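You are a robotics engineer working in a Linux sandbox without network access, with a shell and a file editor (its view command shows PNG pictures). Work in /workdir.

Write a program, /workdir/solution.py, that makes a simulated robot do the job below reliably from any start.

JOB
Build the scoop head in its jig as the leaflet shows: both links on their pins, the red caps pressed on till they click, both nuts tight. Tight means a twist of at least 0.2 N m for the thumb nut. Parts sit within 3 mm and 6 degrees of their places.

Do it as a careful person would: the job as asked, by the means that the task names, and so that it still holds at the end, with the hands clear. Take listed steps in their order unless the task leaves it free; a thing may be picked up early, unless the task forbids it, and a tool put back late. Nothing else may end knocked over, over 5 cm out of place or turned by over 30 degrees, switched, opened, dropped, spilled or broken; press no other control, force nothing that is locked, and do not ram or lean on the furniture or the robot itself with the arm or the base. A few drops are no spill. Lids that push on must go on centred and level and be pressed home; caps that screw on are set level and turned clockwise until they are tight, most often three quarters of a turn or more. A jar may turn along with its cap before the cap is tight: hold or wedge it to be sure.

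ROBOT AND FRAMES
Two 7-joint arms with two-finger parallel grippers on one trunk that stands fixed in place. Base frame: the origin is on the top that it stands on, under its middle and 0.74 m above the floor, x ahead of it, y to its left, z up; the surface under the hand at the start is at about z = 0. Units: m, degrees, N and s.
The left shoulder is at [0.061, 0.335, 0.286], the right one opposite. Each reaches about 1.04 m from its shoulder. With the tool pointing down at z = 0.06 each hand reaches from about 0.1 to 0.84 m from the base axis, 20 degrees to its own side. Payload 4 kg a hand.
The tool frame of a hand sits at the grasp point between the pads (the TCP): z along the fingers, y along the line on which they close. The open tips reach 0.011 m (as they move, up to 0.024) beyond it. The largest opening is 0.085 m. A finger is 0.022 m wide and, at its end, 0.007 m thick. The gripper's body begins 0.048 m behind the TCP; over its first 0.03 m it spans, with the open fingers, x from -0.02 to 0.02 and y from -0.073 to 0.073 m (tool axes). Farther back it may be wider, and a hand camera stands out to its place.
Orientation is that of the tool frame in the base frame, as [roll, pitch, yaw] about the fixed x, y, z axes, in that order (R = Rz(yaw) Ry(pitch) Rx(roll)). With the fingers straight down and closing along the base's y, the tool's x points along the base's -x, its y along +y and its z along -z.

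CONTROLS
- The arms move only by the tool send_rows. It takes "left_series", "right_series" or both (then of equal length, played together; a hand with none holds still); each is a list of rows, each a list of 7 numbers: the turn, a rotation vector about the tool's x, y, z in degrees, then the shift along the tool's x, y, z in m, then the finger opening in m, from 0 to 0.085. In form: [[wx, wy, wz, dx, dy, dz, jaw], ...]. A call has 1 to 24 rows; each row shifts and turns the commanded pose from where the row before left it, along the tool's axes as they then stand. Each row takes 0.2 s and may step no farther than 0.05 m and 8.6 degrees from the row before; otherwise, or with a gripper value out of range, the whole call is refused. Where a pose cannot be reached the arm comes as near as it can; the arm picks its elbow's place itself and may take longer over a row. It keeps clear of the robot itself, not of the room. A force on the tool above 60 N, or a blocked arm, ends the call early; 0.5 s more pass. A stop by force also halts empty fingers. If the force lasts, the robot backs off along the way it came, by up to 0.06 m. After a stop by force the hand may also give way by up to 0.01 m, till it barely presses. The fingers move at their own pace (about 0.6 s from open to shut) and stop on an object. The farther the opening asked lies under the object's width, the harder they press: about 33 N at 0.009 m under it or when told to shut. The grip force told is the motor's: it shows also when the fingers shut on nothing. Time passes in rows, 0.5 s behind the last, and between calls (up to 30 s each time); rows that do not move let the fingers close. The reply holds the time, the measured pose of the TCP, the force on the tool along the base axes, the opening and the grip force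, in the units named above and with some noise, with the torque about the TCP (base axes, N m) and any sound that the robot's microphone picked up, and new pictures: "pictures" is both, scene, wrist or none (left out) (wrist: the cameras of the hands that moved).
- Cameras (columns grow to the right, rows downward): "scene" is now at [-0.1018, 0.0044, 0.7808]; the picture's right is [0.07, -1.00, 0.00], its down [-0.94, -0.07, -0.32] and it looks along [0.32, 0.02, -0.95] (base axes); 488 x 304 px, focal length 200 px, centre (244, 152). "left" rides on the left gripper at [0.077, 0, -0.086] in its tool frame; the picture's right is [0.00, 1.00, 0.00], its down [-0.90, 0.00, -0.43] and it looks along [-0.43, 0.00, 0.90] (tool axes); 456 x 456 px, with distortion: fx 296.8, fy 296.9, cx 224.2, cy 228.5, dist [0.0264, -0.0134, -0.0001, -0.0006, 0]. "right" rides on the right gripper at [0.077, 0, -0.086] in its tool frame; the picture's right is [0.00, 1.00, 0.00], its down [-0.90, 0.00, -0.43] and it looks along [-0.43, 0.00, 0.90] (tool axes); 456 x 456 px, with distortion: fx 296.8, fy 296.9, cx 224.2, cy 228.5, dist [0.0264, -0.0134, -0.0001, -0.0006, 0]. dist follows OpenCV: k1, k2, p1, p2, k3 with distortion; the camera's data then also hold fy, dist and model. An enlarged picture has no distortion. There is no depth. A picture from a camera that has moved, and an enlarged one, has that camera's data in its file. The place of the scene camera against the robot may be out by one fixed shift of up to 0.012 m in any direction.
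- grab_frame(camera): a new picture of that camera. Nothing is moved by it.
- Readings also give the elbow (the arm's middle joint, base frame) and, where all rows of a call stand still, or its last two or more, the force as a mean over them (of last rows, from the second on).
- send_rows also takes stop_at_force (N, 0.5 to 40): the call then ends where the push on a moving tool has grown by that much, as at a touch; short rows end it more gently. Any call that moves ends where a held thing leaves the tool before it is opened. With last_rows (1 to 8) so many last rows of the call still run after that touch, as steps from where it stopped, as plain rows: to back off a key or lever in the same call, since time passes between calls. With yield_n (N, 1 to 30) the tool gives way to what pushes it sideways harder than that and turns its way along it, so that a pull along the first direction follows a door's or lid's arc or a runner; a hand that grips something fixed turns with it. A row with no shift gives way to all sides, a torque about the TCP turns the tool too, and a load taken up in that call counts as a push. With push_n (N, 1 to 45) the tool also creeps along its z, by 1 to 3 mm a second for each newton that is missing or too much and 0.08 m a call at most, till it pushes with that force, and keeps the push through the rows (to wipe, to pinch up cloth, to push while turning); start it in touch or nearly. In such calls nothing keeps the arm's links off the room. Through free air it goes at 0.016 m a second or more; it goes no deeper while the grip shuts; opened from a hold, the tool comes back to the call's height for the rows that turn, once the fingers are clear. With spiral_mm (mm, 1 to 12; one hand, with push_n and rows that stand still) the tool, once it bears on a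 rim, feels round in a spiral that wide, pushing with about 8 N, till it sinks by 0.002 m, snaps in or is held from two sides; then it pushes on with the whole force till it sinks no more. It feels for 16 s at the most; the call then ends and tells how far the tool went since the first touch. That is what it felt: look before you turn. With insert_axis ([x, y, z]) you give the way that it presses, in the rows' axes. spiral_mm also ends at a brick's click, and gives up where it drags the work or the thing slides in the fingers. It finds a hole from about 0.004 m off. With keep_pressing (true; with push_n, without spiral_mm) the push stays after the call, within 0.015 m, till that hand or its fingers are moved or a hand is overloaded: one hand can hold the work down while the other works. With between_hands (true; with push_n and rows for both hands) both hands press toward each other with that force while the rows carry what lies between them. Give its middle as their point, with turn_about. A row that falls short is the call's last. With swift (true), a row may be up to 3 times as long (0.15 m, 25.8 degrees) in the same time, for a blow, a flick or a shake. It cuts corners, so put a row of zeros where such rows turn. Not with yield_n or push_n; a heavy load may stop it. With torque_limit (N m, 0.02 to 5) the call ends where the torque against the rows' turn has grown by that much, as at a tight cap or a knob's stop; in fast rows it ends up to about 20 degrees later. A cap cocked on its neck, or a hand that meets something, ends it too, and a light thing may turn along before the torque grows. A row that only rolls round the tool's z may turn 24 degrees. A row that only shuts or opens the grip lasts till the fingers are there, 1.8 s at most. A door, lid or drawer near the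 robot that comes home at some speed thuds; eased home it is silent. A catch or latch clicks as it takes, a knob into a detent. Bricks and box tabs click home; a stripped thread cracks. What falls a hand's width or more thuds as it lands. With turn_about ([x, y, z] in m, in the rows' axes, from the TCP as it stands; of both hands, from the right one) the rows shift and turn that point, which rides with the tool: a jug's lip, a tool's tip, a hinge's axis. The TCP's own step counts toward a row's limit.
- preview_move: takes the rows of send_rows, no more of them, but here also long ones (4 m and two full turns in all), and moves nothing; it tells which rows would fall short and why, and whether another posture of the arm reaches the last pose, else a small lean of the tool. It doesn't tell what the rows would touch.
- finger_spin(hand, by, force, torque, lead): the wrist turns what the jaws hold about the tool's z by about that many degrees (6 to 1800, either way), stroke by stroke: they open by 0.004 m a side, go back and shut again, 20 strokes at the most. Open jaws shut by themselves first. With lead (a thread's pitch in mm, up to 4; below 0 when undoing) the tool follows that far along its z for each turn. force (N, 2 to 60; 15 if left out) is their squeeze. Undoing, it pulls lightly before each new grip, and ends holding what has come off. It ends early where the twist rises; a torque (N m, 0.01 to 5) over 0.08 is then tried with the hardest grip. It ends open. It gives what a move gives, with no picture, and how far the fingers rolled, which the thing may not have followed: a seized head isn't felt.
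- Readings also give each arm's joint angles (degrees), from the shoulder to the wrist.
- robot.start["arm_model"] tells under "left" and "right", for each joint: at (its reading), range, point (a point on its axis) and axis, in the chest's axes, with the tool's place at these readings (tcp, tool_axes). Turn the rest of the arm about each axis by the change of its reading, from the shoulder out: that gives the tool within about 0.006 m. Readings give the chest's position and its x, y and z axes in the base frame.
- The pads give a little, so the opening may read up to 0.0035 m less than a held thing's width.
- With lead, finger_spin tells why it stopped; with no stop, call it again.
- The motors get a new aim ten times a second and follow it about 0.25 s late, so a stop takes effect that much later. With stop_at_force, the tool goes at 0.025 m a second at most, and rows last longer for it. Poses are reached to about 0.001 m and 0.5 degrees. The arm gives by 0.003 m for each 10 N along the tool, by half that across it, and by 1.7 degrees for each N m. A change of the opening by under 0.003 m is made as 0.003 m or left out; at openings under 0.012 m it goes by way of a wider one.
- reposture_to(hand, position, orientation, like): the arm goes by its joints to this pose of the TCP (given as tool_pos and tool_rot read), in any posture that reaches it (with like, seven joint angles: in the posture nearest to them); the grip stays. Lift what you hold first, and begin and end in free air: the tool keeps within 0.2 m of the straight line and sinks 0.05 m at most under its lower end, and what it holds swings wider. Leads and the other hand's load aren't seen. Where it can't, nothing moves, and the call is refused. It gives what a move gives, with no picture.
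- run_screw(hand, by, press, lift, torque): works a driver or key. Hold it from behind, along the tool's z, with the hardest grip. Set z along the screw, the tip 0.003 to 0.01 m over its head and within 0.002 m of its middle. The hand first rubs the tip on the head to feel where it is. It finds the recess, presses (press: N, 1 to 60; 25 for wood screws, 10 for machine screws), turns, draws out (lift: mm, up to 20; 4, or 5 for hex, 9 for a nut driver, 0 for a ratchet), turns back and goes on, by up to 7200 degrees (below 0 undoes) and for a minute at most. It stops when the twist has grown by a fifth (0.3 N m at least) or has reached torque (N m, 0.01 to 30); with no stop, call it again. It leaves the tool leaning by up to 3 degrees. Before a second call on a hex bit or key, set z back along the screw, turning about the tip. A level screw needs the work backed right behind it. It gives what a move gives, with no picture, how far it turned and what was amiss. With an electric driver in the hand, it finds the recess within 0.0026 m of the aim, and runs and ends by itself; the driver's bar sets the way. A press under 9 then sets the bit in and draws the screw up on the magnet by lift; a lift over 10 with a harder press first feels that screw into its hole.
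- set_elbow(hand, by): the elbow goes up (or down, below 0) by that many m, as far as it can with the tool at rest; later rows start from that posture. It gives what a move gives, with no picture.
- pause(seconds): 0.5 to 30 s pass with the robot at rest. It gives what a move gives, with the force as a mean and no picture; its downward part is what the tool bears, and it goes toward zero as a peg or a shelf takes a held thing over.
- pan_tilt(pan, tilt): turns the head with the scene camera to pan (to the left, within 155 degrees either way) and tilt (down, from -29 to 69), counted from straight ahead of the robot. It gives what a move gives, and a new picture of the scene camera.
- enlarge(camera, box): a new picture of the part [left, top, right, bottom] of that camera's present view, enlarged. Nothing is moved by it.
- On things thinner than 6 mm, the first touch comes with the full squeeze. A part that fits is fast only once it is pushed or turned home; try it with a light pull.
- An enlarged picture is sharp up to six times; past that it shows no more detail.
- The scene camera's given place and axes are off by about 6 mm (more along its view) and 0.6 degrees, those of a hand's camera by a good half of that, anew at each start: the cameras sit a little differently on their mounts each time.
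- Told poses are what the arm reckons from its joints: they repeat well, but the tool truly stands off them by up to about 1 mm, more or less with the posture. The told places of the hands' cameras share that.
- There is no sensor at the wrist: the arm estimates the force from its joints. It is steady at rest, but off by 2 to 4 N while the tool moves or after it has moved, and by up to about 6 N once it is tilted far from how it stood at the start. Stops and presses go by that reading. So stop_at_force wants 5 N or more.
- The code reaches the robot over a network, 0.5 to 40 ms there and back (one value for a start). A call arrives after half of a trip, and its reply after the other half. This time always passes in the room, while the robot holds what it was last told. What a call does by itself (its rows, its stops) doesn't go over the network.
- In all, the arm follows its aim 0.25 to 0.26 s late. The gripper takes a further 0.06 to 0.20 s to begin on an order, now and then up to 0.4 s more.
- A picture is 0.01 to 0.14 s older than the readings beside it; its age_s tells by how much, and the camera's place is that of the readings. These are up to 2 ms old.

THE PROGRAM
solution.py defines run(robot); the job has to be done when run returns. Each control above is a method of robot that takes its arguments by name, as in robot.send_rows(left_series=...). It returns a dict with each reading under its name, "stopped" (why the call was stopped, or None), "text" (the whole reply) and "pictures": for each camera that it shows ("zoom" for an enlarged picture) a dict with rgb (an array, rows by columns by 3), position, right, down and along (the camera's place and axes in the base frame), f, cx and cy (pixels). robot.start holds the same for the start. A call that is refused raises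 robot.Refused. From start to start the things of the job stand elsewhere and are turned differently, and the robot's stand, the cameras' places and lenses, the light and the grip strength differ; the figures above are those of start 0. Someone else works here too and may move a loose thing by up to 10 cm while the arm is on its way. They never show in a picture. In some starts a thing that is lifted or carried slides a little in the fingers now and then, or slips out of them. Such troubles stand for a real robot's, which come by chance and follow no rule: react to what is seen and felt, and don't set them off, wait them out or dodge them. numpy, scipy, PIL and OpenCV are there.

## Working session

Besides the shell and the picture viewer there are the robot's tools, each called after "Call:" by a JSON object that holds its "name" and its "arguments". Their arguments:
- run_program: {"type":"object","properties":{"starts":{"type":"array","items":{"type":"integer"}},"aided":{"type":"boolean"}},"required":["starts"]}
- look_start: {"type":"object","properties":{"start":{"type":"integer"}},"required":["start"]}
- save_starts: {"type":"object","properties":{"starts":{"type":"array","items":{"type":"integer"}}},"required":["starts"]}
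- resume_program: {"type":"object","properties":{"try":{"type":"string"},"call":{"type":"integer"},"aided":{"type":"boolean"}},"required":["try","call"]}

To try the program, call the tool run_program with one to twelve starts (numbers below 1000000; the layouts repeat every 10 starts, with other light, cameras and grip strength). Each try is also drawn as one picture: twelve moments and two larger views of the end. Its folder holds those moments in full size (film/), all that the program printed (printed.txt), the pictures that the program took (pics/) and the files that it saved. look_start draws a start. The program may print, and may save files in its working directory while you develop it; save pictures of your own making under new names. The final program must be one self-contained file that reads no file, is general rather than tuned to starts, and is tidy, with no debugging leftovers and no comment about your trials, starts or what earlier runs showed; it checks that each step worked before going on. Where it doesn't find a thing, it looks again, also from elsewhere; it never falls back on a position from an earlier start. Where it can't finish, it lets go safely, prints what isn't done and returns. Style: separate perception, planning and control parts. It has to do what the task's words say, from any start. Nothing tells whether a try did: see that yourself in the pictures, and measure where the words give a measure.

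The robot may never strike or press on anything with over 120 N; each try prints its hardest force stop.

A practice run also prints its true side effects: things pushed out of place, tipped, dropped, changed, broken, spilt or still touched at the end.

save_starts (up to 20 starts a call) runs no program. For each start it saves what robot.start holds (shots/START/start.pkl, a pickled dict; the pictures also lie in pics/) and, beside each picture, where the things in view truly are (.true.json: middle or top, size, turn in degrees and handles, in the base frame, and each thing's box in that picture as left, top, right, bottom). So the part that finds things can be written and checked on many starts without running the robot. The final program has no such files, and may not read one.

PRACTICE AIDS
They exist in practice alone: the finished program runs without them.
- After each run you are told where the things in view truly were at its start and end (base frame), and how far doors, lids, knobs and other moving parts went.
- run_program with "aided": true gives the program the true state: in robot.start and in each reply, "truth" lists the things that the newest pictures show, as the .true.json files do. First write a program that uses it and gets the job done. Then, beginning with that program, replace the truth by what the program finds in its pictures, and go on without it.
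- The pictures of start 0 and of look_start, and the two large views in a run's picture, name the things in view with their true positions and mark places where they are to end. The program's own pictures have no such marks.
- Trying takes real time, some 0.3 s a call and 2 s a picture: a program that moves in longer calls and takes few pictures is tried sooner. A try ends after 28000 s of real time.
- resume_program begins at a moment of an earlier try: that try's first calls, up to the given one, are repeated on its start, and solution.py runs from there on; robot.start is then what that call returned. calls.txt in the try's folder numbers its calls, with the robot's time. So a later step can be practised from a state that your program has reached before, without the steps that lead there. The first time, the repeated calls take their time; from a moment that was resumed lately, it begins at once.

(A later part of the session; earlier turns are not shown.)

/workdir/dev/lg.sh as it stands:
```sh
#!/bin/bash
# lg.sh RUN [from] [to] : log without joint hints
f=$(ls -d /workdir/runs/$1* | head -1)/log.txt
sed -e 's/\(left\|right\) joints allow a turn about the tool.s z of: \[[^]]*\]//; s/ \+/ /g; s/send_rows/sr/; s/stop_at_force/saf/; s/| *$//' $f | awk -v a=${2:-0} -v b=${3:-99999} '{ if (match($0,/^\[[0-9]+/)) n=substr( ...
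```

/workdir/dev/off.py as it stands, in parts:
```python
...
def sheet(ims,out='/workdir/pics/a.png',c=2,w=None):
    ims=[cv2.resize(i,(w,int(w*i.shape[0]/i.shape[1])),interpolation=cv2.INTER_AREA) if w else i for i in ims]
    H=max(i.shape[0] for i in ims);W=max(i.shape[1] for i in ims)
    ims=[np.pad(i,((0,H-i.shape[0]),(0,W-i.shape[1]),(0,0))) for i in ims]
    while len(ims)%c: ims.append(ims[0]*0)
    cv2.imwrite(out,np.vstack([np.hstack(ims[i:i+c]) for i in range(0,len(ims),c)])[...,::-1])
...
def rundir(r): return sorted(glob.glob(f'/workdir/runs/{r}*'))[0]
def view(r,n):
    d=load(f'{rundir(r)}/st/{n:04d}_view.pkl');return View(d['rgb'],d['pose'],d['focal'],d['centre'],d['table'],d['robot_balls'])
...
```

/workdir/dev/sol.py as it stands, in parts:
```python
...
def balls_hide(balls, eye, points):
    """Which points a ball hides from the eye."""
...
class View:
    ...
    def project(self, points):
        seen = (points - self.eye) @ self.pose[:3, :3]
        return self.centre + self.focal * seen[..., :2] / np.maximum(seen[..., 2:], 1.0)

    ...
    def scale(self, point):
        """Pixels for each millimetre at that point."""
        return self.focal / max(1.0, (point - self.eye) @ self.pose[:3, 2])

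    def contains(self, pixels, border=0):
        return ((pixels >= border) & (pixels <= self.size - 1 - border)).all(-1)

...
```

```bash
cd /workdir; for s in 41 42 43 45 47; do echo "== $s"; W=170 dev/lg.sh 025_start$s | grep -B7 '!! Trouble.*slipped' | grep -v '^--' | cut -c1-170; done
```

```text
== 41
[400 828s t=514] . sr l 1 [ 78.4 -130.4 36.9] [ 179.9 -0.1 -120.4] w 58.1 F [2.2 1.3 0.7] 
[401 829s t=515] . sr l 3 {'saf': 8} [ 77.7 -129. 21.8] [ 179.9 0. -120.4] w 58.1 F [1.7 0.5 1.7] 
[402 831s t=517] . sr l 1 [ 77.8 -129.2 22.1] [ 179.9 0. -120.4] w 45.9 F [ 0.7 0.9 -0.5] 
[403 833s t=518] . sr l 2 [ 77.8 -129.8 30.1] [ 179.9 0. -120.4] w 45.9 F [1.8 1.2 0.1] 
[404 834s t=518] . sr l 1 [ 77.8 -129.7 29.8] [ 179.9 0. -120.4] w 45.9 F [1.8 1.3 0. ] 
[405 836s t=520] . sr l 6 [ 78.4 -128.4 105. ] [-179.9 -0.4 -120.4] w 9.9 F [ 1.4 0.2 -1.2] | stopped in row 5 (left hand): the held thing left the tool; the commanded po
[406 837s t=521] . sr l 2 [ 78.4 -128.7 136.7] [-179.9 -0.3 -120.4] w 0.0 F [1.7 1.6 0.1] 
[406 837s t=521] !! Trouble the cover slipped out
== 42
[241 417s t=300] fit_loose link [241, 238] (450.6,474.8,15.4 yaw 66.5 lean 0.0) d [ 0.97 -0.13 0.78 0. 0. 0.05] sup 0.84
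[242 419s t=301] . sr l 1 [455.6 484.5 57.9] [-179.9 0. 66.5] w 23.2 F [-1.2 -1.7 1.3] 
[243 420s t=303] . sr l 4 {'saf': 8} [455.5 485.1 41.5] [-179.9 0. 66.5] w 23.2 F [-0.1 -0.2 0.3] 
[244 421s t=304] . sr l 1 [455.3 485.1 41.4] [-179.9 0. 66.5] w 11.5 F [-0.2 -0.2 0.5] 
[245 423s t=305] . sr l 2 [455. 485. 49.7] [-179.9 0. 66.5] w 11.5 F [ 0. -0.6 0.7] 
[246 424s t=305] . sr l 1 [455. 485. 49.4] [-179.9 0. 66.5] w 11.5 F [-0.1 -0.6 0.6] 
[247 426s t=307] . sr l 5 [455.3 484. 138.3] [179.9 -0.2 66.5] w 0.0 F [-0.6 -0.5 0.4] | stopped in row 5 (left hand): the held thing left the tool; the commanded pose is
[247 426s t=307] !! Trouble the link slipped out
== 43
[189 284s t=222] . sr r 2 [ 52.7 182.8 33.6] [-179.9 -0.1 160.4] w 25.9 F [-0.1 1.4 0.5] 
[190 285s t=223] . sr r 1 [ 52.8 182.8 33.8] [-179.9 -0.1 160.4] w 25.9 F [0. 1.4 0.6] 
[191 288s t=225] . sr r 6 [ 52.7 183.6 137.4] [-179.9 -0.1 160.4] w 25.9 F [-0.8 1.4 -0.3] 
[191 288s t=225] insert right slider 
[191 288s t=225] aim right slider 
[192 294s t=228] . sr r 13 [228.7 77.2 136.8] [-179.8 0. 80. ] w 25.9 F [ 0.3 0.2 -0.8] 
[193 296s t=229] . sr r 13 [266.4 38. 137.1] [-180. -0.1 57.1] w 0.0 F [ 1.3 0.4 -0.2] | heard: thud stopped in row 4 (right hand): the held thing left the tool; the comm
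[193 296s t=229] !! Trouble the slider slipped out
[625 1628s t=1056] . sr l 1 [ 257.4 -183.3 30.1] [-180. -0.5 -0.2] w 26.2 F [ 2.6 0.7 -1. ] 
[626 1629s t=1056] . sr l 2 [ 257.6 -183.5 37.9] [-180. -0.5 -0.2] w 26.2 F [ 2.7 0. -2. ] 
[627 1630s t=1057] . sr l 1 [ 257.4 -183.2 38.6] [-180. -0.5 -0.2] w 26.2 F [ 2. -0.5 -2.4] 
[628 1632s t=1059] . sr l 6 [ 257.2 -183.8 141.2] [-180. -0.5 -0.2] w 26.2 F [ 0.7 1.4 -1.8] 
[628 1632s t=1059] insert left back nut 
[628 1632s t=1059] aim left back nut 
[629 1633s t=1060] . sr l 4 [294.4 -92.9 141.8] [179.8 0. 12.6] w 0.0 F [ 2. -0.1 -1.5] | heard: thud stopped in row 4 (left hand): the held thing left the tool; the comm
[629 1633s t=1060] !! Trouble the nut slipped out
== 45
[40 77s t=60] . sr r 8 {'saf': 8} [ 95.9 -471.6 55.5] [-179.9 25.4 -144.7] w 30.4 F [0.9 0.3 0.1] 
[41 78s t=61] . sr r 1 [ 95.8 -471.6 55.4] [-179.9 25.3 -144.7] w 18.0 F [0.9 0.4 0.1] 
[42 80s t=62] . sr r 3 [ 96.3 -470.4 62.6] [-179.9 25.4 -144.7] w 18.0 F [0.6 0.8 0.3] 
[43 81s t=63] . sr r 1 [ 96.3 -471.5 63.6] [-179.9 25.4 -144.7] w 18.0 F [ 0.3 0.3 -0.6] 
[44 83s t=65] . sr r 6 [ 96.1 -470.2 168.7] [ 180. 24.8 -145.2] w 18.0 F [ 1.4 -0.5 1.2] 
[44 83s t=65] put_down right (58.1,-152.8,0.0 yaw 60.0 lean 0.0)
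[45 86s t=67] . sr r 11 [ 195.2 -400.6 167.8] [-179.9 24.3 -84.4] w 0.0 F [ 1.1 0.6 -1.1] | heard: thud stopped in row 10 (right hand): the held thing left the tool; the 
[45 86s t=67] !! Trouble the left jaw slipped out
[695 1739s t=1142] . sr r 5 [ 279.7 -615.6 143. ] [-179.8 0.4 164.9] w 26.4 F [ 0. -0.8 -1.6] 
[695 1739s t=1142] insert right back nut 
[695 1739s t=1142] aim right back nut 
[695 1739s t=1142] make_way left 
[696 1743s t=1146] . sr l 14 [351. 330.4 260.4] [179.8 0.1 -0.3] w 40.3 F [-0.8 -0.1 0.4] 
[696 1743s t=1146] make_way -> True 4.6s
[697 1745s t=1147] . sr r 10 [ 360.1 -494.2 142.8] [-180. 0.1 -171.6] w 0.0 F [ 0.9 0.4 -0.8] | heard: thud stopped in row 5 (right hand): the held thing left the tool; t
[697 1745s t=1147] !! Trouble the nut slipped out
== 47
[82 125s t=105] . sr l 6 [ 60.1 -144.7 164.6] [-179.9 0.2 -119.4] w 18.1 F [-1.4 1.8 -0.2] 
[82 125s t=105] insert left left jaw 
[82 125s t=105] aim left left jaw 
[83 126s t=106] . sr l 2 [ 60.4 -145.5 230.7] [-179.9 0.2 -119.4] w 18.1 F [-0.5 0.6 -0.4] 
[84 129s t=109] . sr l 11 [ 59.5 -144.3 229.2] [-179.7 0.1 -51.6] w 18.1 F [ 1.4 0.8 -1.4] 
[85 132s t=112] . sr l 10 [ 60. -145.5 230. ] [179.9 -0.3 10.4] w 18.1 F [-0.5 1.3 -1.1] 
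[86 135s t=113] . sr l 10 [ 59.6 -145.3 230.4] [-179.9 0. 49. ] w 0.0 F [-0.1 1.1 -1. ] | heard: thud stopped in row 7 (left hand): the held thing left the tool; the comm
[86 135s t=113] !! Trouble the left jaw slipped out
```

```bash
cd /workdir; W=330 dev/lg.sh 025_start42 | grep 'update\|STEP\|!!' | awk 'NR<4 || NR>30' | cut -c1-300 | head -24; W=200 dev/lg.sh 025_start42 318 342 | grep -v ' \. sr' | head -30
```

```text
[16 11s t=0] update 1.5 s board 501,449,2; slider 204,321,-0; left jaw 282,-37,-1; right jaw 372,62,-0; cap 485,166,-1; board -133,-97,-3; nut 271,-209,0; nut 468,230,0; bush 284,418,-0; cover 113,-80,-1; bush 103,-89,8; link 449,468,15
[16 11s t=0] === STEP left jaw
[31 40s t=26] update 0.2 s board 498,451,2; slider 200,323,-0; board -136,-96,-3; nut 464,231,0; bush 280,419,-0; cover 109,-79,-1; bush 99,-88,8; link 445,469,15; left jaw 279,-37,1; right jaw 370,63,0; nut 477,176,10; nut 272,-207,13
[334 676s t=455] === STEP right cap
[334 678s t=455] !! Trouble no way was found to take the cap
[334 678s t=455] === STEP right cap
[334 679s t=455] !! Trouble no way was found to take the cap
[338 703s t=474] === STEP right cap
[338 704s t=474] !! Trouble no way was found to take the cap
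[338 704s t=474] === STEP right cap
[338 706s t=474] !! Trouble no way was found to take the cap
[338 706s t=474] === STEP right cap
[338 708s t=474] !! Trouble no way was found to take the cap
[340 715s t=481] === STEP right cap
[340 717s t=481] !! Trouble no way was found to take the cap
[340 717s t=481] === STEP right cap
[340 719s t=481] !! Trouble no way was found to take the cap
[340 719s t=481] === STEP right cap
[340 720s t=481] !! Trouble no way was found to take the cap
[342 726s t=487] === STEP right cap
[342 728s t=487] !! Trouble no way was found to take the cap
[319 621s t=419] . reposture_to r [ 225.4 -284.1 416.8] [-168.6 4.5 91.6] w 17.7 F [1.3 0.1 1.7] 
[321 631s t=426] . reposture_to r [ -18.2 -237. 379.5] [-157.1 11.2 -152.9] w 17.7 F [-1. -0.8 0.3] 
[324 638s t=431] update 0.1 s nut 272,-207,13; nut 69,-21,14; nut 815,157,25; board 502,451,-1; nut 467,230,1; board -138,-97,0; cover 109,-80,1
[324 639s t=431] make_way left 
[325 642s t=434] make_way -> True 2.8s
[332 668s t=452] update 0.1 s nut 272,-207,13; nut 69,-21,14; nut 815,157,25; board 502,451,-1; nut 467,230,1; board -138,-97,-0; cover 110,-81,0; nut -404,-52,0
[334 674s t=455] update 0.1 s nut 272,-207,13; nut 69,-21,14; nut 815,157,25; board 502,451,-1; nut 467,230,1; board -138,-97,-0; cover 110,-81,0; cap -110,8,8
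[334 674s t=455] choose (21.2,-36.2,70.0 yaw 0.0 lean 0.0)
[334 676s t=455] !! Trouble no way was found to take the cap
[334 676s t=455] === STEP right cap
[334 676s t=455] search jig
[334 676s t=455] search cap
[334 676s t=455] choose (21.2,-36.2,70.0 yaw 0.0 lean 0.0)
[334 678s t=455] !! Trouble no way was found to take the cap
[334 678s t=455] === STEP right cap
[334 678s t=455] search jig
[334 678s t=455] search cap
[334 678s t=455] choose (21.2,-36.2,70.0 yaw 0.0 lean 0.0)
[334 679s t=455] !! Trouble no way was found to take the cap
[334 679s t=455] stand_back
[334 679s t=455] make_way left 
[336 691s t=466] . reposture_to l [367.2 587. 338.6] [-179.9 0.8 40. ] w 20.0 F [-1.2 -0.8 0.8] | stops so far: 1
[336 691s t=466] make_way -> True 12.0s
[336 691s t=466] make_way right 
[337 698s t=471] . reposture_to r [ 321.2 -166.8 249.2] [164.1 -8.7 171.1] w 17.7 F [1.2 0.2 2.8] | stops so far: 1
[338 703s t=474] make_way -> True 11.4s
[338 703s t=474] === STEP right cap
[338 703s t=474] search jig
[338 703s t=474] search cap
[338 703s t=474] choose (21.2,-36.2,70.0 yaw 0.0 lean 0.0)
```

View /workdir/runs/025_start42/film.png

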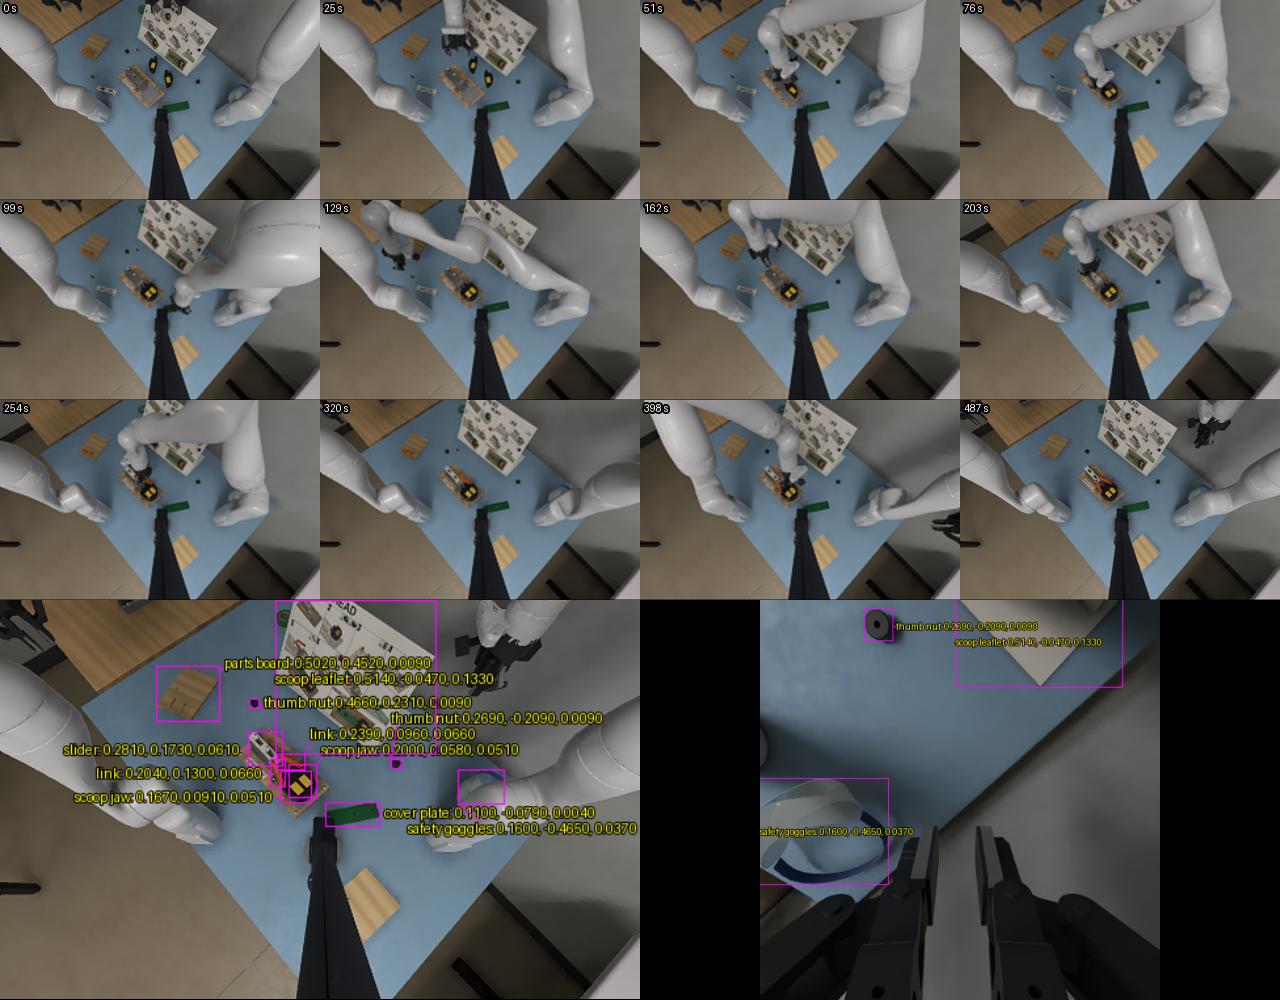

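```bash
cd /workdir; for s in 43 45 47 49 41 44; do echo "== $s"; W=150 dev/lg.sh 025_start$s | grep 'fit_loose nut\|!! .*nut\|!! .*jaw\|STEP back nut\|put_down' | awk -v s=$s '(s==47 || /nut/ || f){print} /STEP back nut/{f=1}' | sed 's/ d \[.*\] sup/ sup/' | tail -32 | cut -c1-120; done
```

```text
== 43
[551 1458s t=915] === STEP back nut
[561 1513s t=955] fit_loose nut [561] (844.5,196.2,16.5 yaw 66.1 lean 63.1) sup 0.23
[564 1518s t=958] fit_loose nut [564] (847.4,200.9,8.1 yaw -44.8 lean 0.0) sup 0.03
[570 1530s t=970] fit_loose nut [570] (842.2,189.8,15.0 yaw -116.0 lean 95.3) sup 0.52
[575 1540s t=978] fit_loose nut [575] (844.2,196.0,16.2 yaw 64.7 lean 63.0) sup 0.23
[575 1540s t=978] !! Trouble the nut is not where it seemed to be
[577 1544s t=983] === STEP back nut
[584 1559s t=996] fit_loose nut [584] (142.9,-186.0,6.1 yaw 0.8 lean 46.2) sup 0.98
[588 1566s t=1001] fit_loose nut [588, 584] (140.8,-185.5,6.7 yaw -0.0 lean 51.4) sup 0.93
[591 1575s t=1007] fit_loose nut [591] (140.6,-186.3,6.7 yaw 0.0 lean 51.3) sup 0.97
[591 1577s t=1007] fit_loose nut [591, 588, 584] (140.6,-185.6,6.6 yaw -0.0 lean 51.2) sup 0.94
[600 1589s t=1019] put_down right (258.3,-184.2,0.0 yaw -90.0 lean 0.0)
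[618 1619s t=1046] fit_loose nut [618] (257.5,-183.6,0.1 yaw -0.0 lean 0.0) sup 0.86
[621 1624s t=1051] fit_loose nut [621] (257.0,-184.0,-0.0 yaw -0.0 lean 0.0) sup 0.91
[621 1624s t=1051] fit_loose nut [621, 618] (257.5,-183.8,0.8 yaw -0.0 lean 0.0) sup 0.87
[629 1633s t=1060] !! Trouble the nut slipped out
[629 1633s t=1060] === STEP back nut
[639 1658s t=1083] fit_loose nut [639] (-158.5,-399.9,23.3 yaw 64.4 lean 134.9) sup 0.42
[642 1662s t=1085] fit_loose nut [642] (-157.4,-391.8,22.0 yaw 90.0 lean 118.1) sup 0.59
[645 1669s t=1089] fit_loose nut [645] (-178.8,-393.2,22.2 yaw 90.0 lean 122.0) sup 0.59
[649 1677s t=1095] fit_loose nut [649] (-155.9,-379.9,15.4 yaw -97.2 lean 89.0) sup 0.62
[649 1677s t=1095] !! Trouble the nut is not where it seemed to be
[649 1677s t=1095] === STEP back nut
[694 1758s t=1163] !! Trouble no way was found to take the nut
[697 1765s t=1170] === STEP back nut
[697 1766s t=1170] !! Trouble no way was found to take the nut
[697 1766s t=1170] === STEP back nut
[697 1766s t=1170] !! Trouble no way was found to take the nut
[697 1766s t=1170] === STEP back nut
[697 1766s t=1170] !! Trouble no way was found to take the nut
[699 1769s t=1173] === STEP back nut
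[699 1769s t=1173] !! Trouble no way was found to take the nut
== 45
[681 1716s t=1123] === STEP back nut
[686 1728s t=1133] fit_loose nut [686] (279.2,-614.7,8.1 yaw -0.0 lean 0.0) sup 0.91
[689 1731s t=1136] fit_loose nut [689] (278.9,-615.0,8.1 yaw -0.0 lean 0.0) sup 0.93
[689 1731s t=1136] fit_loose nut [689, 686] (279.2,-614.8,7.8 yaw -0.0 lean 0.0) sup 0.89
[697 1745s t=1147] !! Trouble the nut slipped out
[697 1745s t=1147] === STEP back nut
[700 1758s t=1155] fit_loose nut [700] (-92.0,-591.3,20.3 yaw 177.9 lean 89.4) sup 0.42
[703 1763s t=1158] fit_loose nut [703] (-92.2,-592.0,20.2 yaw 170.4 lean 89.8) sup 0.42
[710 1777s t=1171] fit_loose nut [710] (-80.4,-592.1,2.7 yaw -175.4 lean 89.7) sup 0.62
[714 1787s t=1176] fit_loose nut [714, 710] (-80.2,-590.0,12.8 yaw -133.3 lean 89.6) sup 0.62
[718 1801s t=1188] fit_loose nut [718] (-82.6,-590.0,0.0 yaw -133.3 lean 0.0) sup 0.0
[718 1801s t=1188] !! Trouble the nut does not lie as it did
[720 1803s t=1191] === STEP back nut
[723 1812s t=1195] fit_loose nut [723] (-84.5,-590.1,-0.0 yaw -133.3 lean 0.0) sup 0.0
[726 1816s t=1198] fit_loose nut [726] (-86.1,-586.7,0.0 yaw -133.3 lean 0.0) sup 0.0
[729 1823s t=1202] fit_loose nut [729] (-86.9,-593.4,-0.0 yaw -133.3 lean 0.0) sup 0.0
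[733 1831s t=1208] fit_loose nut [733] (-76.3,-590.8,12.0 yaw -177.7 lean 78.4) sup 0.62
[733 1831s t=1208] !! Trouble the nut is not where it seemed to be
[735 1835s t=1212] === STEP back nut
[740 1851s t=1223] fit_loose nut [740] (283.4,-362.0,3.0 yaw 120.7 lean 16.8) sup 0.8
[743 1856s t=1226] fit_loose nut [743, 740] (278.1,-359.1,17.7 yaw 180.0 lean 179.1) sup 0.77
[747 1874s t=1239] fit_loose nut [747] (278.4,-361.4,18.7 yaw 180.0 lean 179.6) sup 0.96
[747 1876s t=1239] fit_loose nut [747, 743, 740] (278.1,-359.2,17.6 yaw 180.0 lean 179.3) sup 0.82
[754 1887s t=1250] put_down right (370.6,-51.3,17.6 yaw -166.4 lean 90.0)
[767 1916s t=1271] fit_loose nut [767] (365.8,-56.0,15.4 yaw 92.6 lean 90.8) sup 0.89
[770 1920s t=1274] fit_loose nut [770, 767] (365.3,-53.9,13.4 yaw 148.1 lean 90.2) sup 0.95
[773 1928s t=1280] fit_loose nut [773] (365.8,-54.8,13.1 yaw -80.5 lean 89.7) sup 0.87
[773 1930s t=1280] fit_loose nut [773, 770, 767] (365.6,-53.8,12.8 yaw -100.0 lean 90.0) sup 0.88
[781 1940s t=1291] put_down right (351.3,-211.4,2.7 yaw -90.0 lean 0.0)
[794 1960s t=1307] fit_loose nut [794] (350.0,-211.8,0.2 yaw 0.0 lean 0.0) sup 0.81
[797 1964s t=1310] fit_loose nut [797] (350.1,-212.4,0.1 yaw 0.0 lean 0.0) sup 0.95
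[797 1966s t=1310] fit_loose nut [797, 794] (350.3,-211.7,-0.9 yaw 0.0 lean 0.0) sup 0.84
== 47
[42 54s t=43] put_down right (60.9,-142.9,0.0 yaw 60.0 lean 0.0)
[86 135s t=113] !! Trouble the left jaw slipped out
[101 159s t=133] !! Trouble the left jaw is not where it seemed to be
[256 598s t=412] !! Trouble the left jaw is not where it seemed to be
[407 1048s t=691] !! Trouble the left jaw is not where it seemed to be
[500 1291s t=842] !! Trouble the left jaw is not where it seemed to be
[664 1689s t=1159] !! GiveUp the left jaw is nowhere to be seen
== 49
[398 834s t=499] fit_loose nut [398] (226.2,350.1,0.2 yaw -0.0 lean 0.0) sup 0.81
[401 842s t=502] fit_loose nut [401] (226.5,349.5,0.4 yaw -0.0 lean 0.0) sup 0.84
[401 842s t=502] fit_loose nut [401, 398] (226.1,350.1,-0.6 yaw -0.0 lean 0.0) sup 0.87
[424 1197s t=703] === STEP back nut
[438 1239s t=730] fit_loose nut [438] (614.5,526.9,22.0 yaw -120.1 lean 114.5) sup 0.32
[442 1247s t=735] fit_loose nut [442] (615.8,526.3,23.2 yaw -87.3 lean 107.3) sup 0.47
[445 1254s t=738] fit_loose nut [445] (617.6,525.7,23.1 yaw -88.8 lean 111.6) sup 0.41
[448 1262s t=742] fit_loose nut [448] (623.0,542.0,15.8 yaw -46.4 lean 90.0) sup 0.44
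[448 1262s t=742] !! Trouble the nut is not where it seemed to be
[448 1262s t=742] === STEP back nut
[470 1325s t=786] fit_loose nut [470] (344.8,-88.1,0.0 yaw 5.7 lean 0.0) sup 0.0
[473 1332s t=790] fit_loose nut [473] (345.5,-89.3,0.0 yaw 5.7 lean 0.0) sup 0.0
[476 1339s t=793] fit_loose nut [476] (345.0,-87.4,0.0 yaw 5.7 lean 0.0) sup 0.0
[480 1348s t=798] fit_loose nut [480] (346.2,-89.5,0.0 yaw 5.7 lean 0.0) sup 0.0
[480 1348s t=798] !! Trouble the nut is not where it seemed to be
[480 1348s t=798] === STEP back nut
[490 1383s t=824] fit_loose nut [490] (319.3,-335.4,15.4 yaw -118.9 lean 67.3) sup 0.55
[493 1389s t=827] fit_loose nut [493] (308.1,-341.8,21.4 yaw -179.7 lean 129.0) sup 0.74
[496 1396s t=831] fit_loose nut [496, 493] (309.3,-345.6,7.4 yaw 0.0 lean 0.0) sup 0.98
[499 1402s t=835] fit_loose nut [499] (309.0,-346.6,8.4 yaw 0.0 lean 0.0) sup 0.85
[499 1402s t=835] fit_loose nut [499, 496, 493] (309.2,-345.7,7.3 yaw 0.0 lean 0.0) sup 0.93
== 41
[470 996s t=622] fit_loose nut [470] (291.6,48.2,0.1 yaw -0.0 lean 0.0) sup 0.91
[473 1001s t=625] fit_loose nut [473] (292.0,47.8,0.3 yaw -0.0 lean 0.0) sup 0.98
[473 1001s t=625] fit_loose nut [473, 470] (291.7,48.3,-0.4 yaw -0.0 lean 0.0) sup 0.94
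[497 1330s t=836] === STEP back nut
[500 1337s t=839] fit_loose nut [500] (336.1,-764.0,0.0 yaw -0.0 lean 0.0) sup 0.0
[503 1343s t=843] fit_loose nut [503] (336.9,-765.7,0.0 yaw -0.0 lean 0.0) sup 0.0
[506 1350s t=847] fit_loose nut [506] (336.9,-762.2,0.0 yaw -0.0 lean 0.0) sup 0.0
[510 1359s t=853] fit_loose nut [510] (338.7,-766.1,0.0 yaw -0.0 lean 0.0) sup 0.0
[510 1359s t=853] !! Trouble the nut is not where it seemed to be
[510 1359s t=853] === STEP back nut
[514 1375s t=864] fit_loose nut [514] (131.3,-522.7,0.2 yaw 0.0 lean 0.0) sup 0.91
[517 1386s t=870] fit_loose nut [517] (131.7,-522.9,0.1 yaw 0.0 lean 0.0) sup 0.87
[517 1386s t=870] fit_loose nut [517, 514] (131.2,-522.3,-0.6 yaw 0.0 lean 0.0) sup 0.88
[523 1398s t=877] put_down right (355.4,-233.1,0.0 yaw 30.0 lean 0.0)
[539 1441s t=903] fit_loose nut [539] (356.0,-233.7,0.2 yaw -0.0 lean 0.0) sup 0.87
[542 1446s t=906] fit_loose nut [542] (355.3,-233.8,-0.0 yaw -0.0 lean 0.0) sup 0.89
[542 1447s t=906] fit_loose nut [542, 539] (355.9,-233.4,-0.8 yaw -0.0 lean 0.0) sup 0.86
== 44
[395 807s t=473] fit_loose nut [395] (311.9,267.0,8.1 yaw 0.0 lean 0.0) sup 0.79
[398 812s t=476] fit_loose nut [398] (312.1,266.5,8.0 yaw 0.0 lean 0.0) sup 0.9
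[398 812s t=476] fit_loose nut [398, 395] (312.1,267.1,7.2 yaw 0.0 lean 0.0) sup 0.86
[422 1182s t=692] === STEP back nut
[425 1196s t=699] fit_loose nut [425] (-76.3,-468.2,16.6 yaw 170.5 lean 80.2) sup 0.62
[429 1208s t=706] fit_loose nut [429, 425] (-77.6,-468.5,9.6 yaw -179.7 lean 80.9) sup 0.6
[433 1224s t=716] fit_loose nut [433] (-97.2,-468.6,7.9 yaw -179.7 lean 0.0) sup 0.01
[433 1224s t=716] !! Trouble the nut does not lie as it did
[435 1228s t=719] === STEP back nut
[438 1248s t=729] fit_loose nut [438] (135.3,-378.4,0.1 yaw -0.0 lean 0.0) sup 0.95
[442 1261s t=737] fit_loose nut [442] (135.6,-378.6,-0.1 yaw -0.0 lean 0.0) sup 0.94
[442 1261s t=737] fit_loose nut [442, 438] (135.2,-377.9,-0.5 yaw -0.0 lean 0.0) sup 0.94
[449 1274s t=745] put_down right (87.7,-179.9,0.0 yaw 75.0 lean 0.0)
[468 1338s t=782] fit_loose nut [468] (87.5,-178.9,-0.1 yaw 0.0 lean 0.0) sup 0.93
[471 1343s t=785] fit_loose nut [471] (87.5,-179.0,0.1 yaw 0.0 lean 0.0) sup 0.93
[471 1343s t=785] fit_loose nut [471, 468] (87.4,-179.0,0.1 yaw 0.0 lean 0.0) sup 0.92
```

```bash
cd /workdir/dev; cat >> off.py <<'EOF'
def crop(v,p,half,size=400,gamma=.7):
    p=np.array(p,float);u=v.project(p);s=v.scale(p)*half;k=size/2/s
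    im=cv2.warpAffine(v.rgb,np.array([[k,0,size/2-u[0]*k],[0,k,size/2-u[1]*k]]),(size,size),flags=cv2.INTER_CUBIC)
    return (255*(im/255.)**gamma).astype(np.uint8)
def views_of(r): return [int(os.path.basename(f)[:4]) for f in sorted(glob.glob(rundir(r)+'/st/*_view.pkl'))]
def seen_in(r,p,first=0,last=9999,least=0):
    out=[]
    for n in views_of(r):
        if first<=n<=last:
            v=view(r,n);p=np.array(p,float)
            if v.contains(v.project(p),15) and v.scale(p)>least and not balls_hide(v.robot_balls,v.eye,p[None])[0]: out.append((n,v))
    return out
def tag(im,t): return cv2.putText(np.ascontiguousarray(im),str(t),(4,16),0,.55,(0,255,0),1)
EOF
cat > _t.py <<'EOF'
from off import *
ims=[]
for r,n,p in [('025_start43',570,(842,190,15)),('025_start43',649,(-156,-380,15)),('025_start45',710,(-80,-592,10)),('025_start44',425,(-76,-468,10)),('025_start49',490,(310,-343,15)),('025_start49',493,(310,-343,15)),('025_start45',740,(279,-360,9)),('025_start45',743,(279,-360,9))]:
    ims.append(tag(crop(view(r,n),p,40,300),f'{r[-2:]} {n}'))
for n,v in seen_in('025_start43',(277,-139,25),630)[:4]: ims.append(tag(crop(v,(277,-139,25),70,300),f'43 {n}'))
L=seen_in('025_start47',(89,-134,21),87,least=.9);print([n for n,v in L])
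for n,v in L[:8]: ims.append(tag(crop(v,(89,-134,21),80,300),f'47 {n}'))
sheet(ims,c=5)
EOF
python3 _t.py
```

```text
[130, 153, 291, 313, 347, 433, 442, 517, 554, 564]
```

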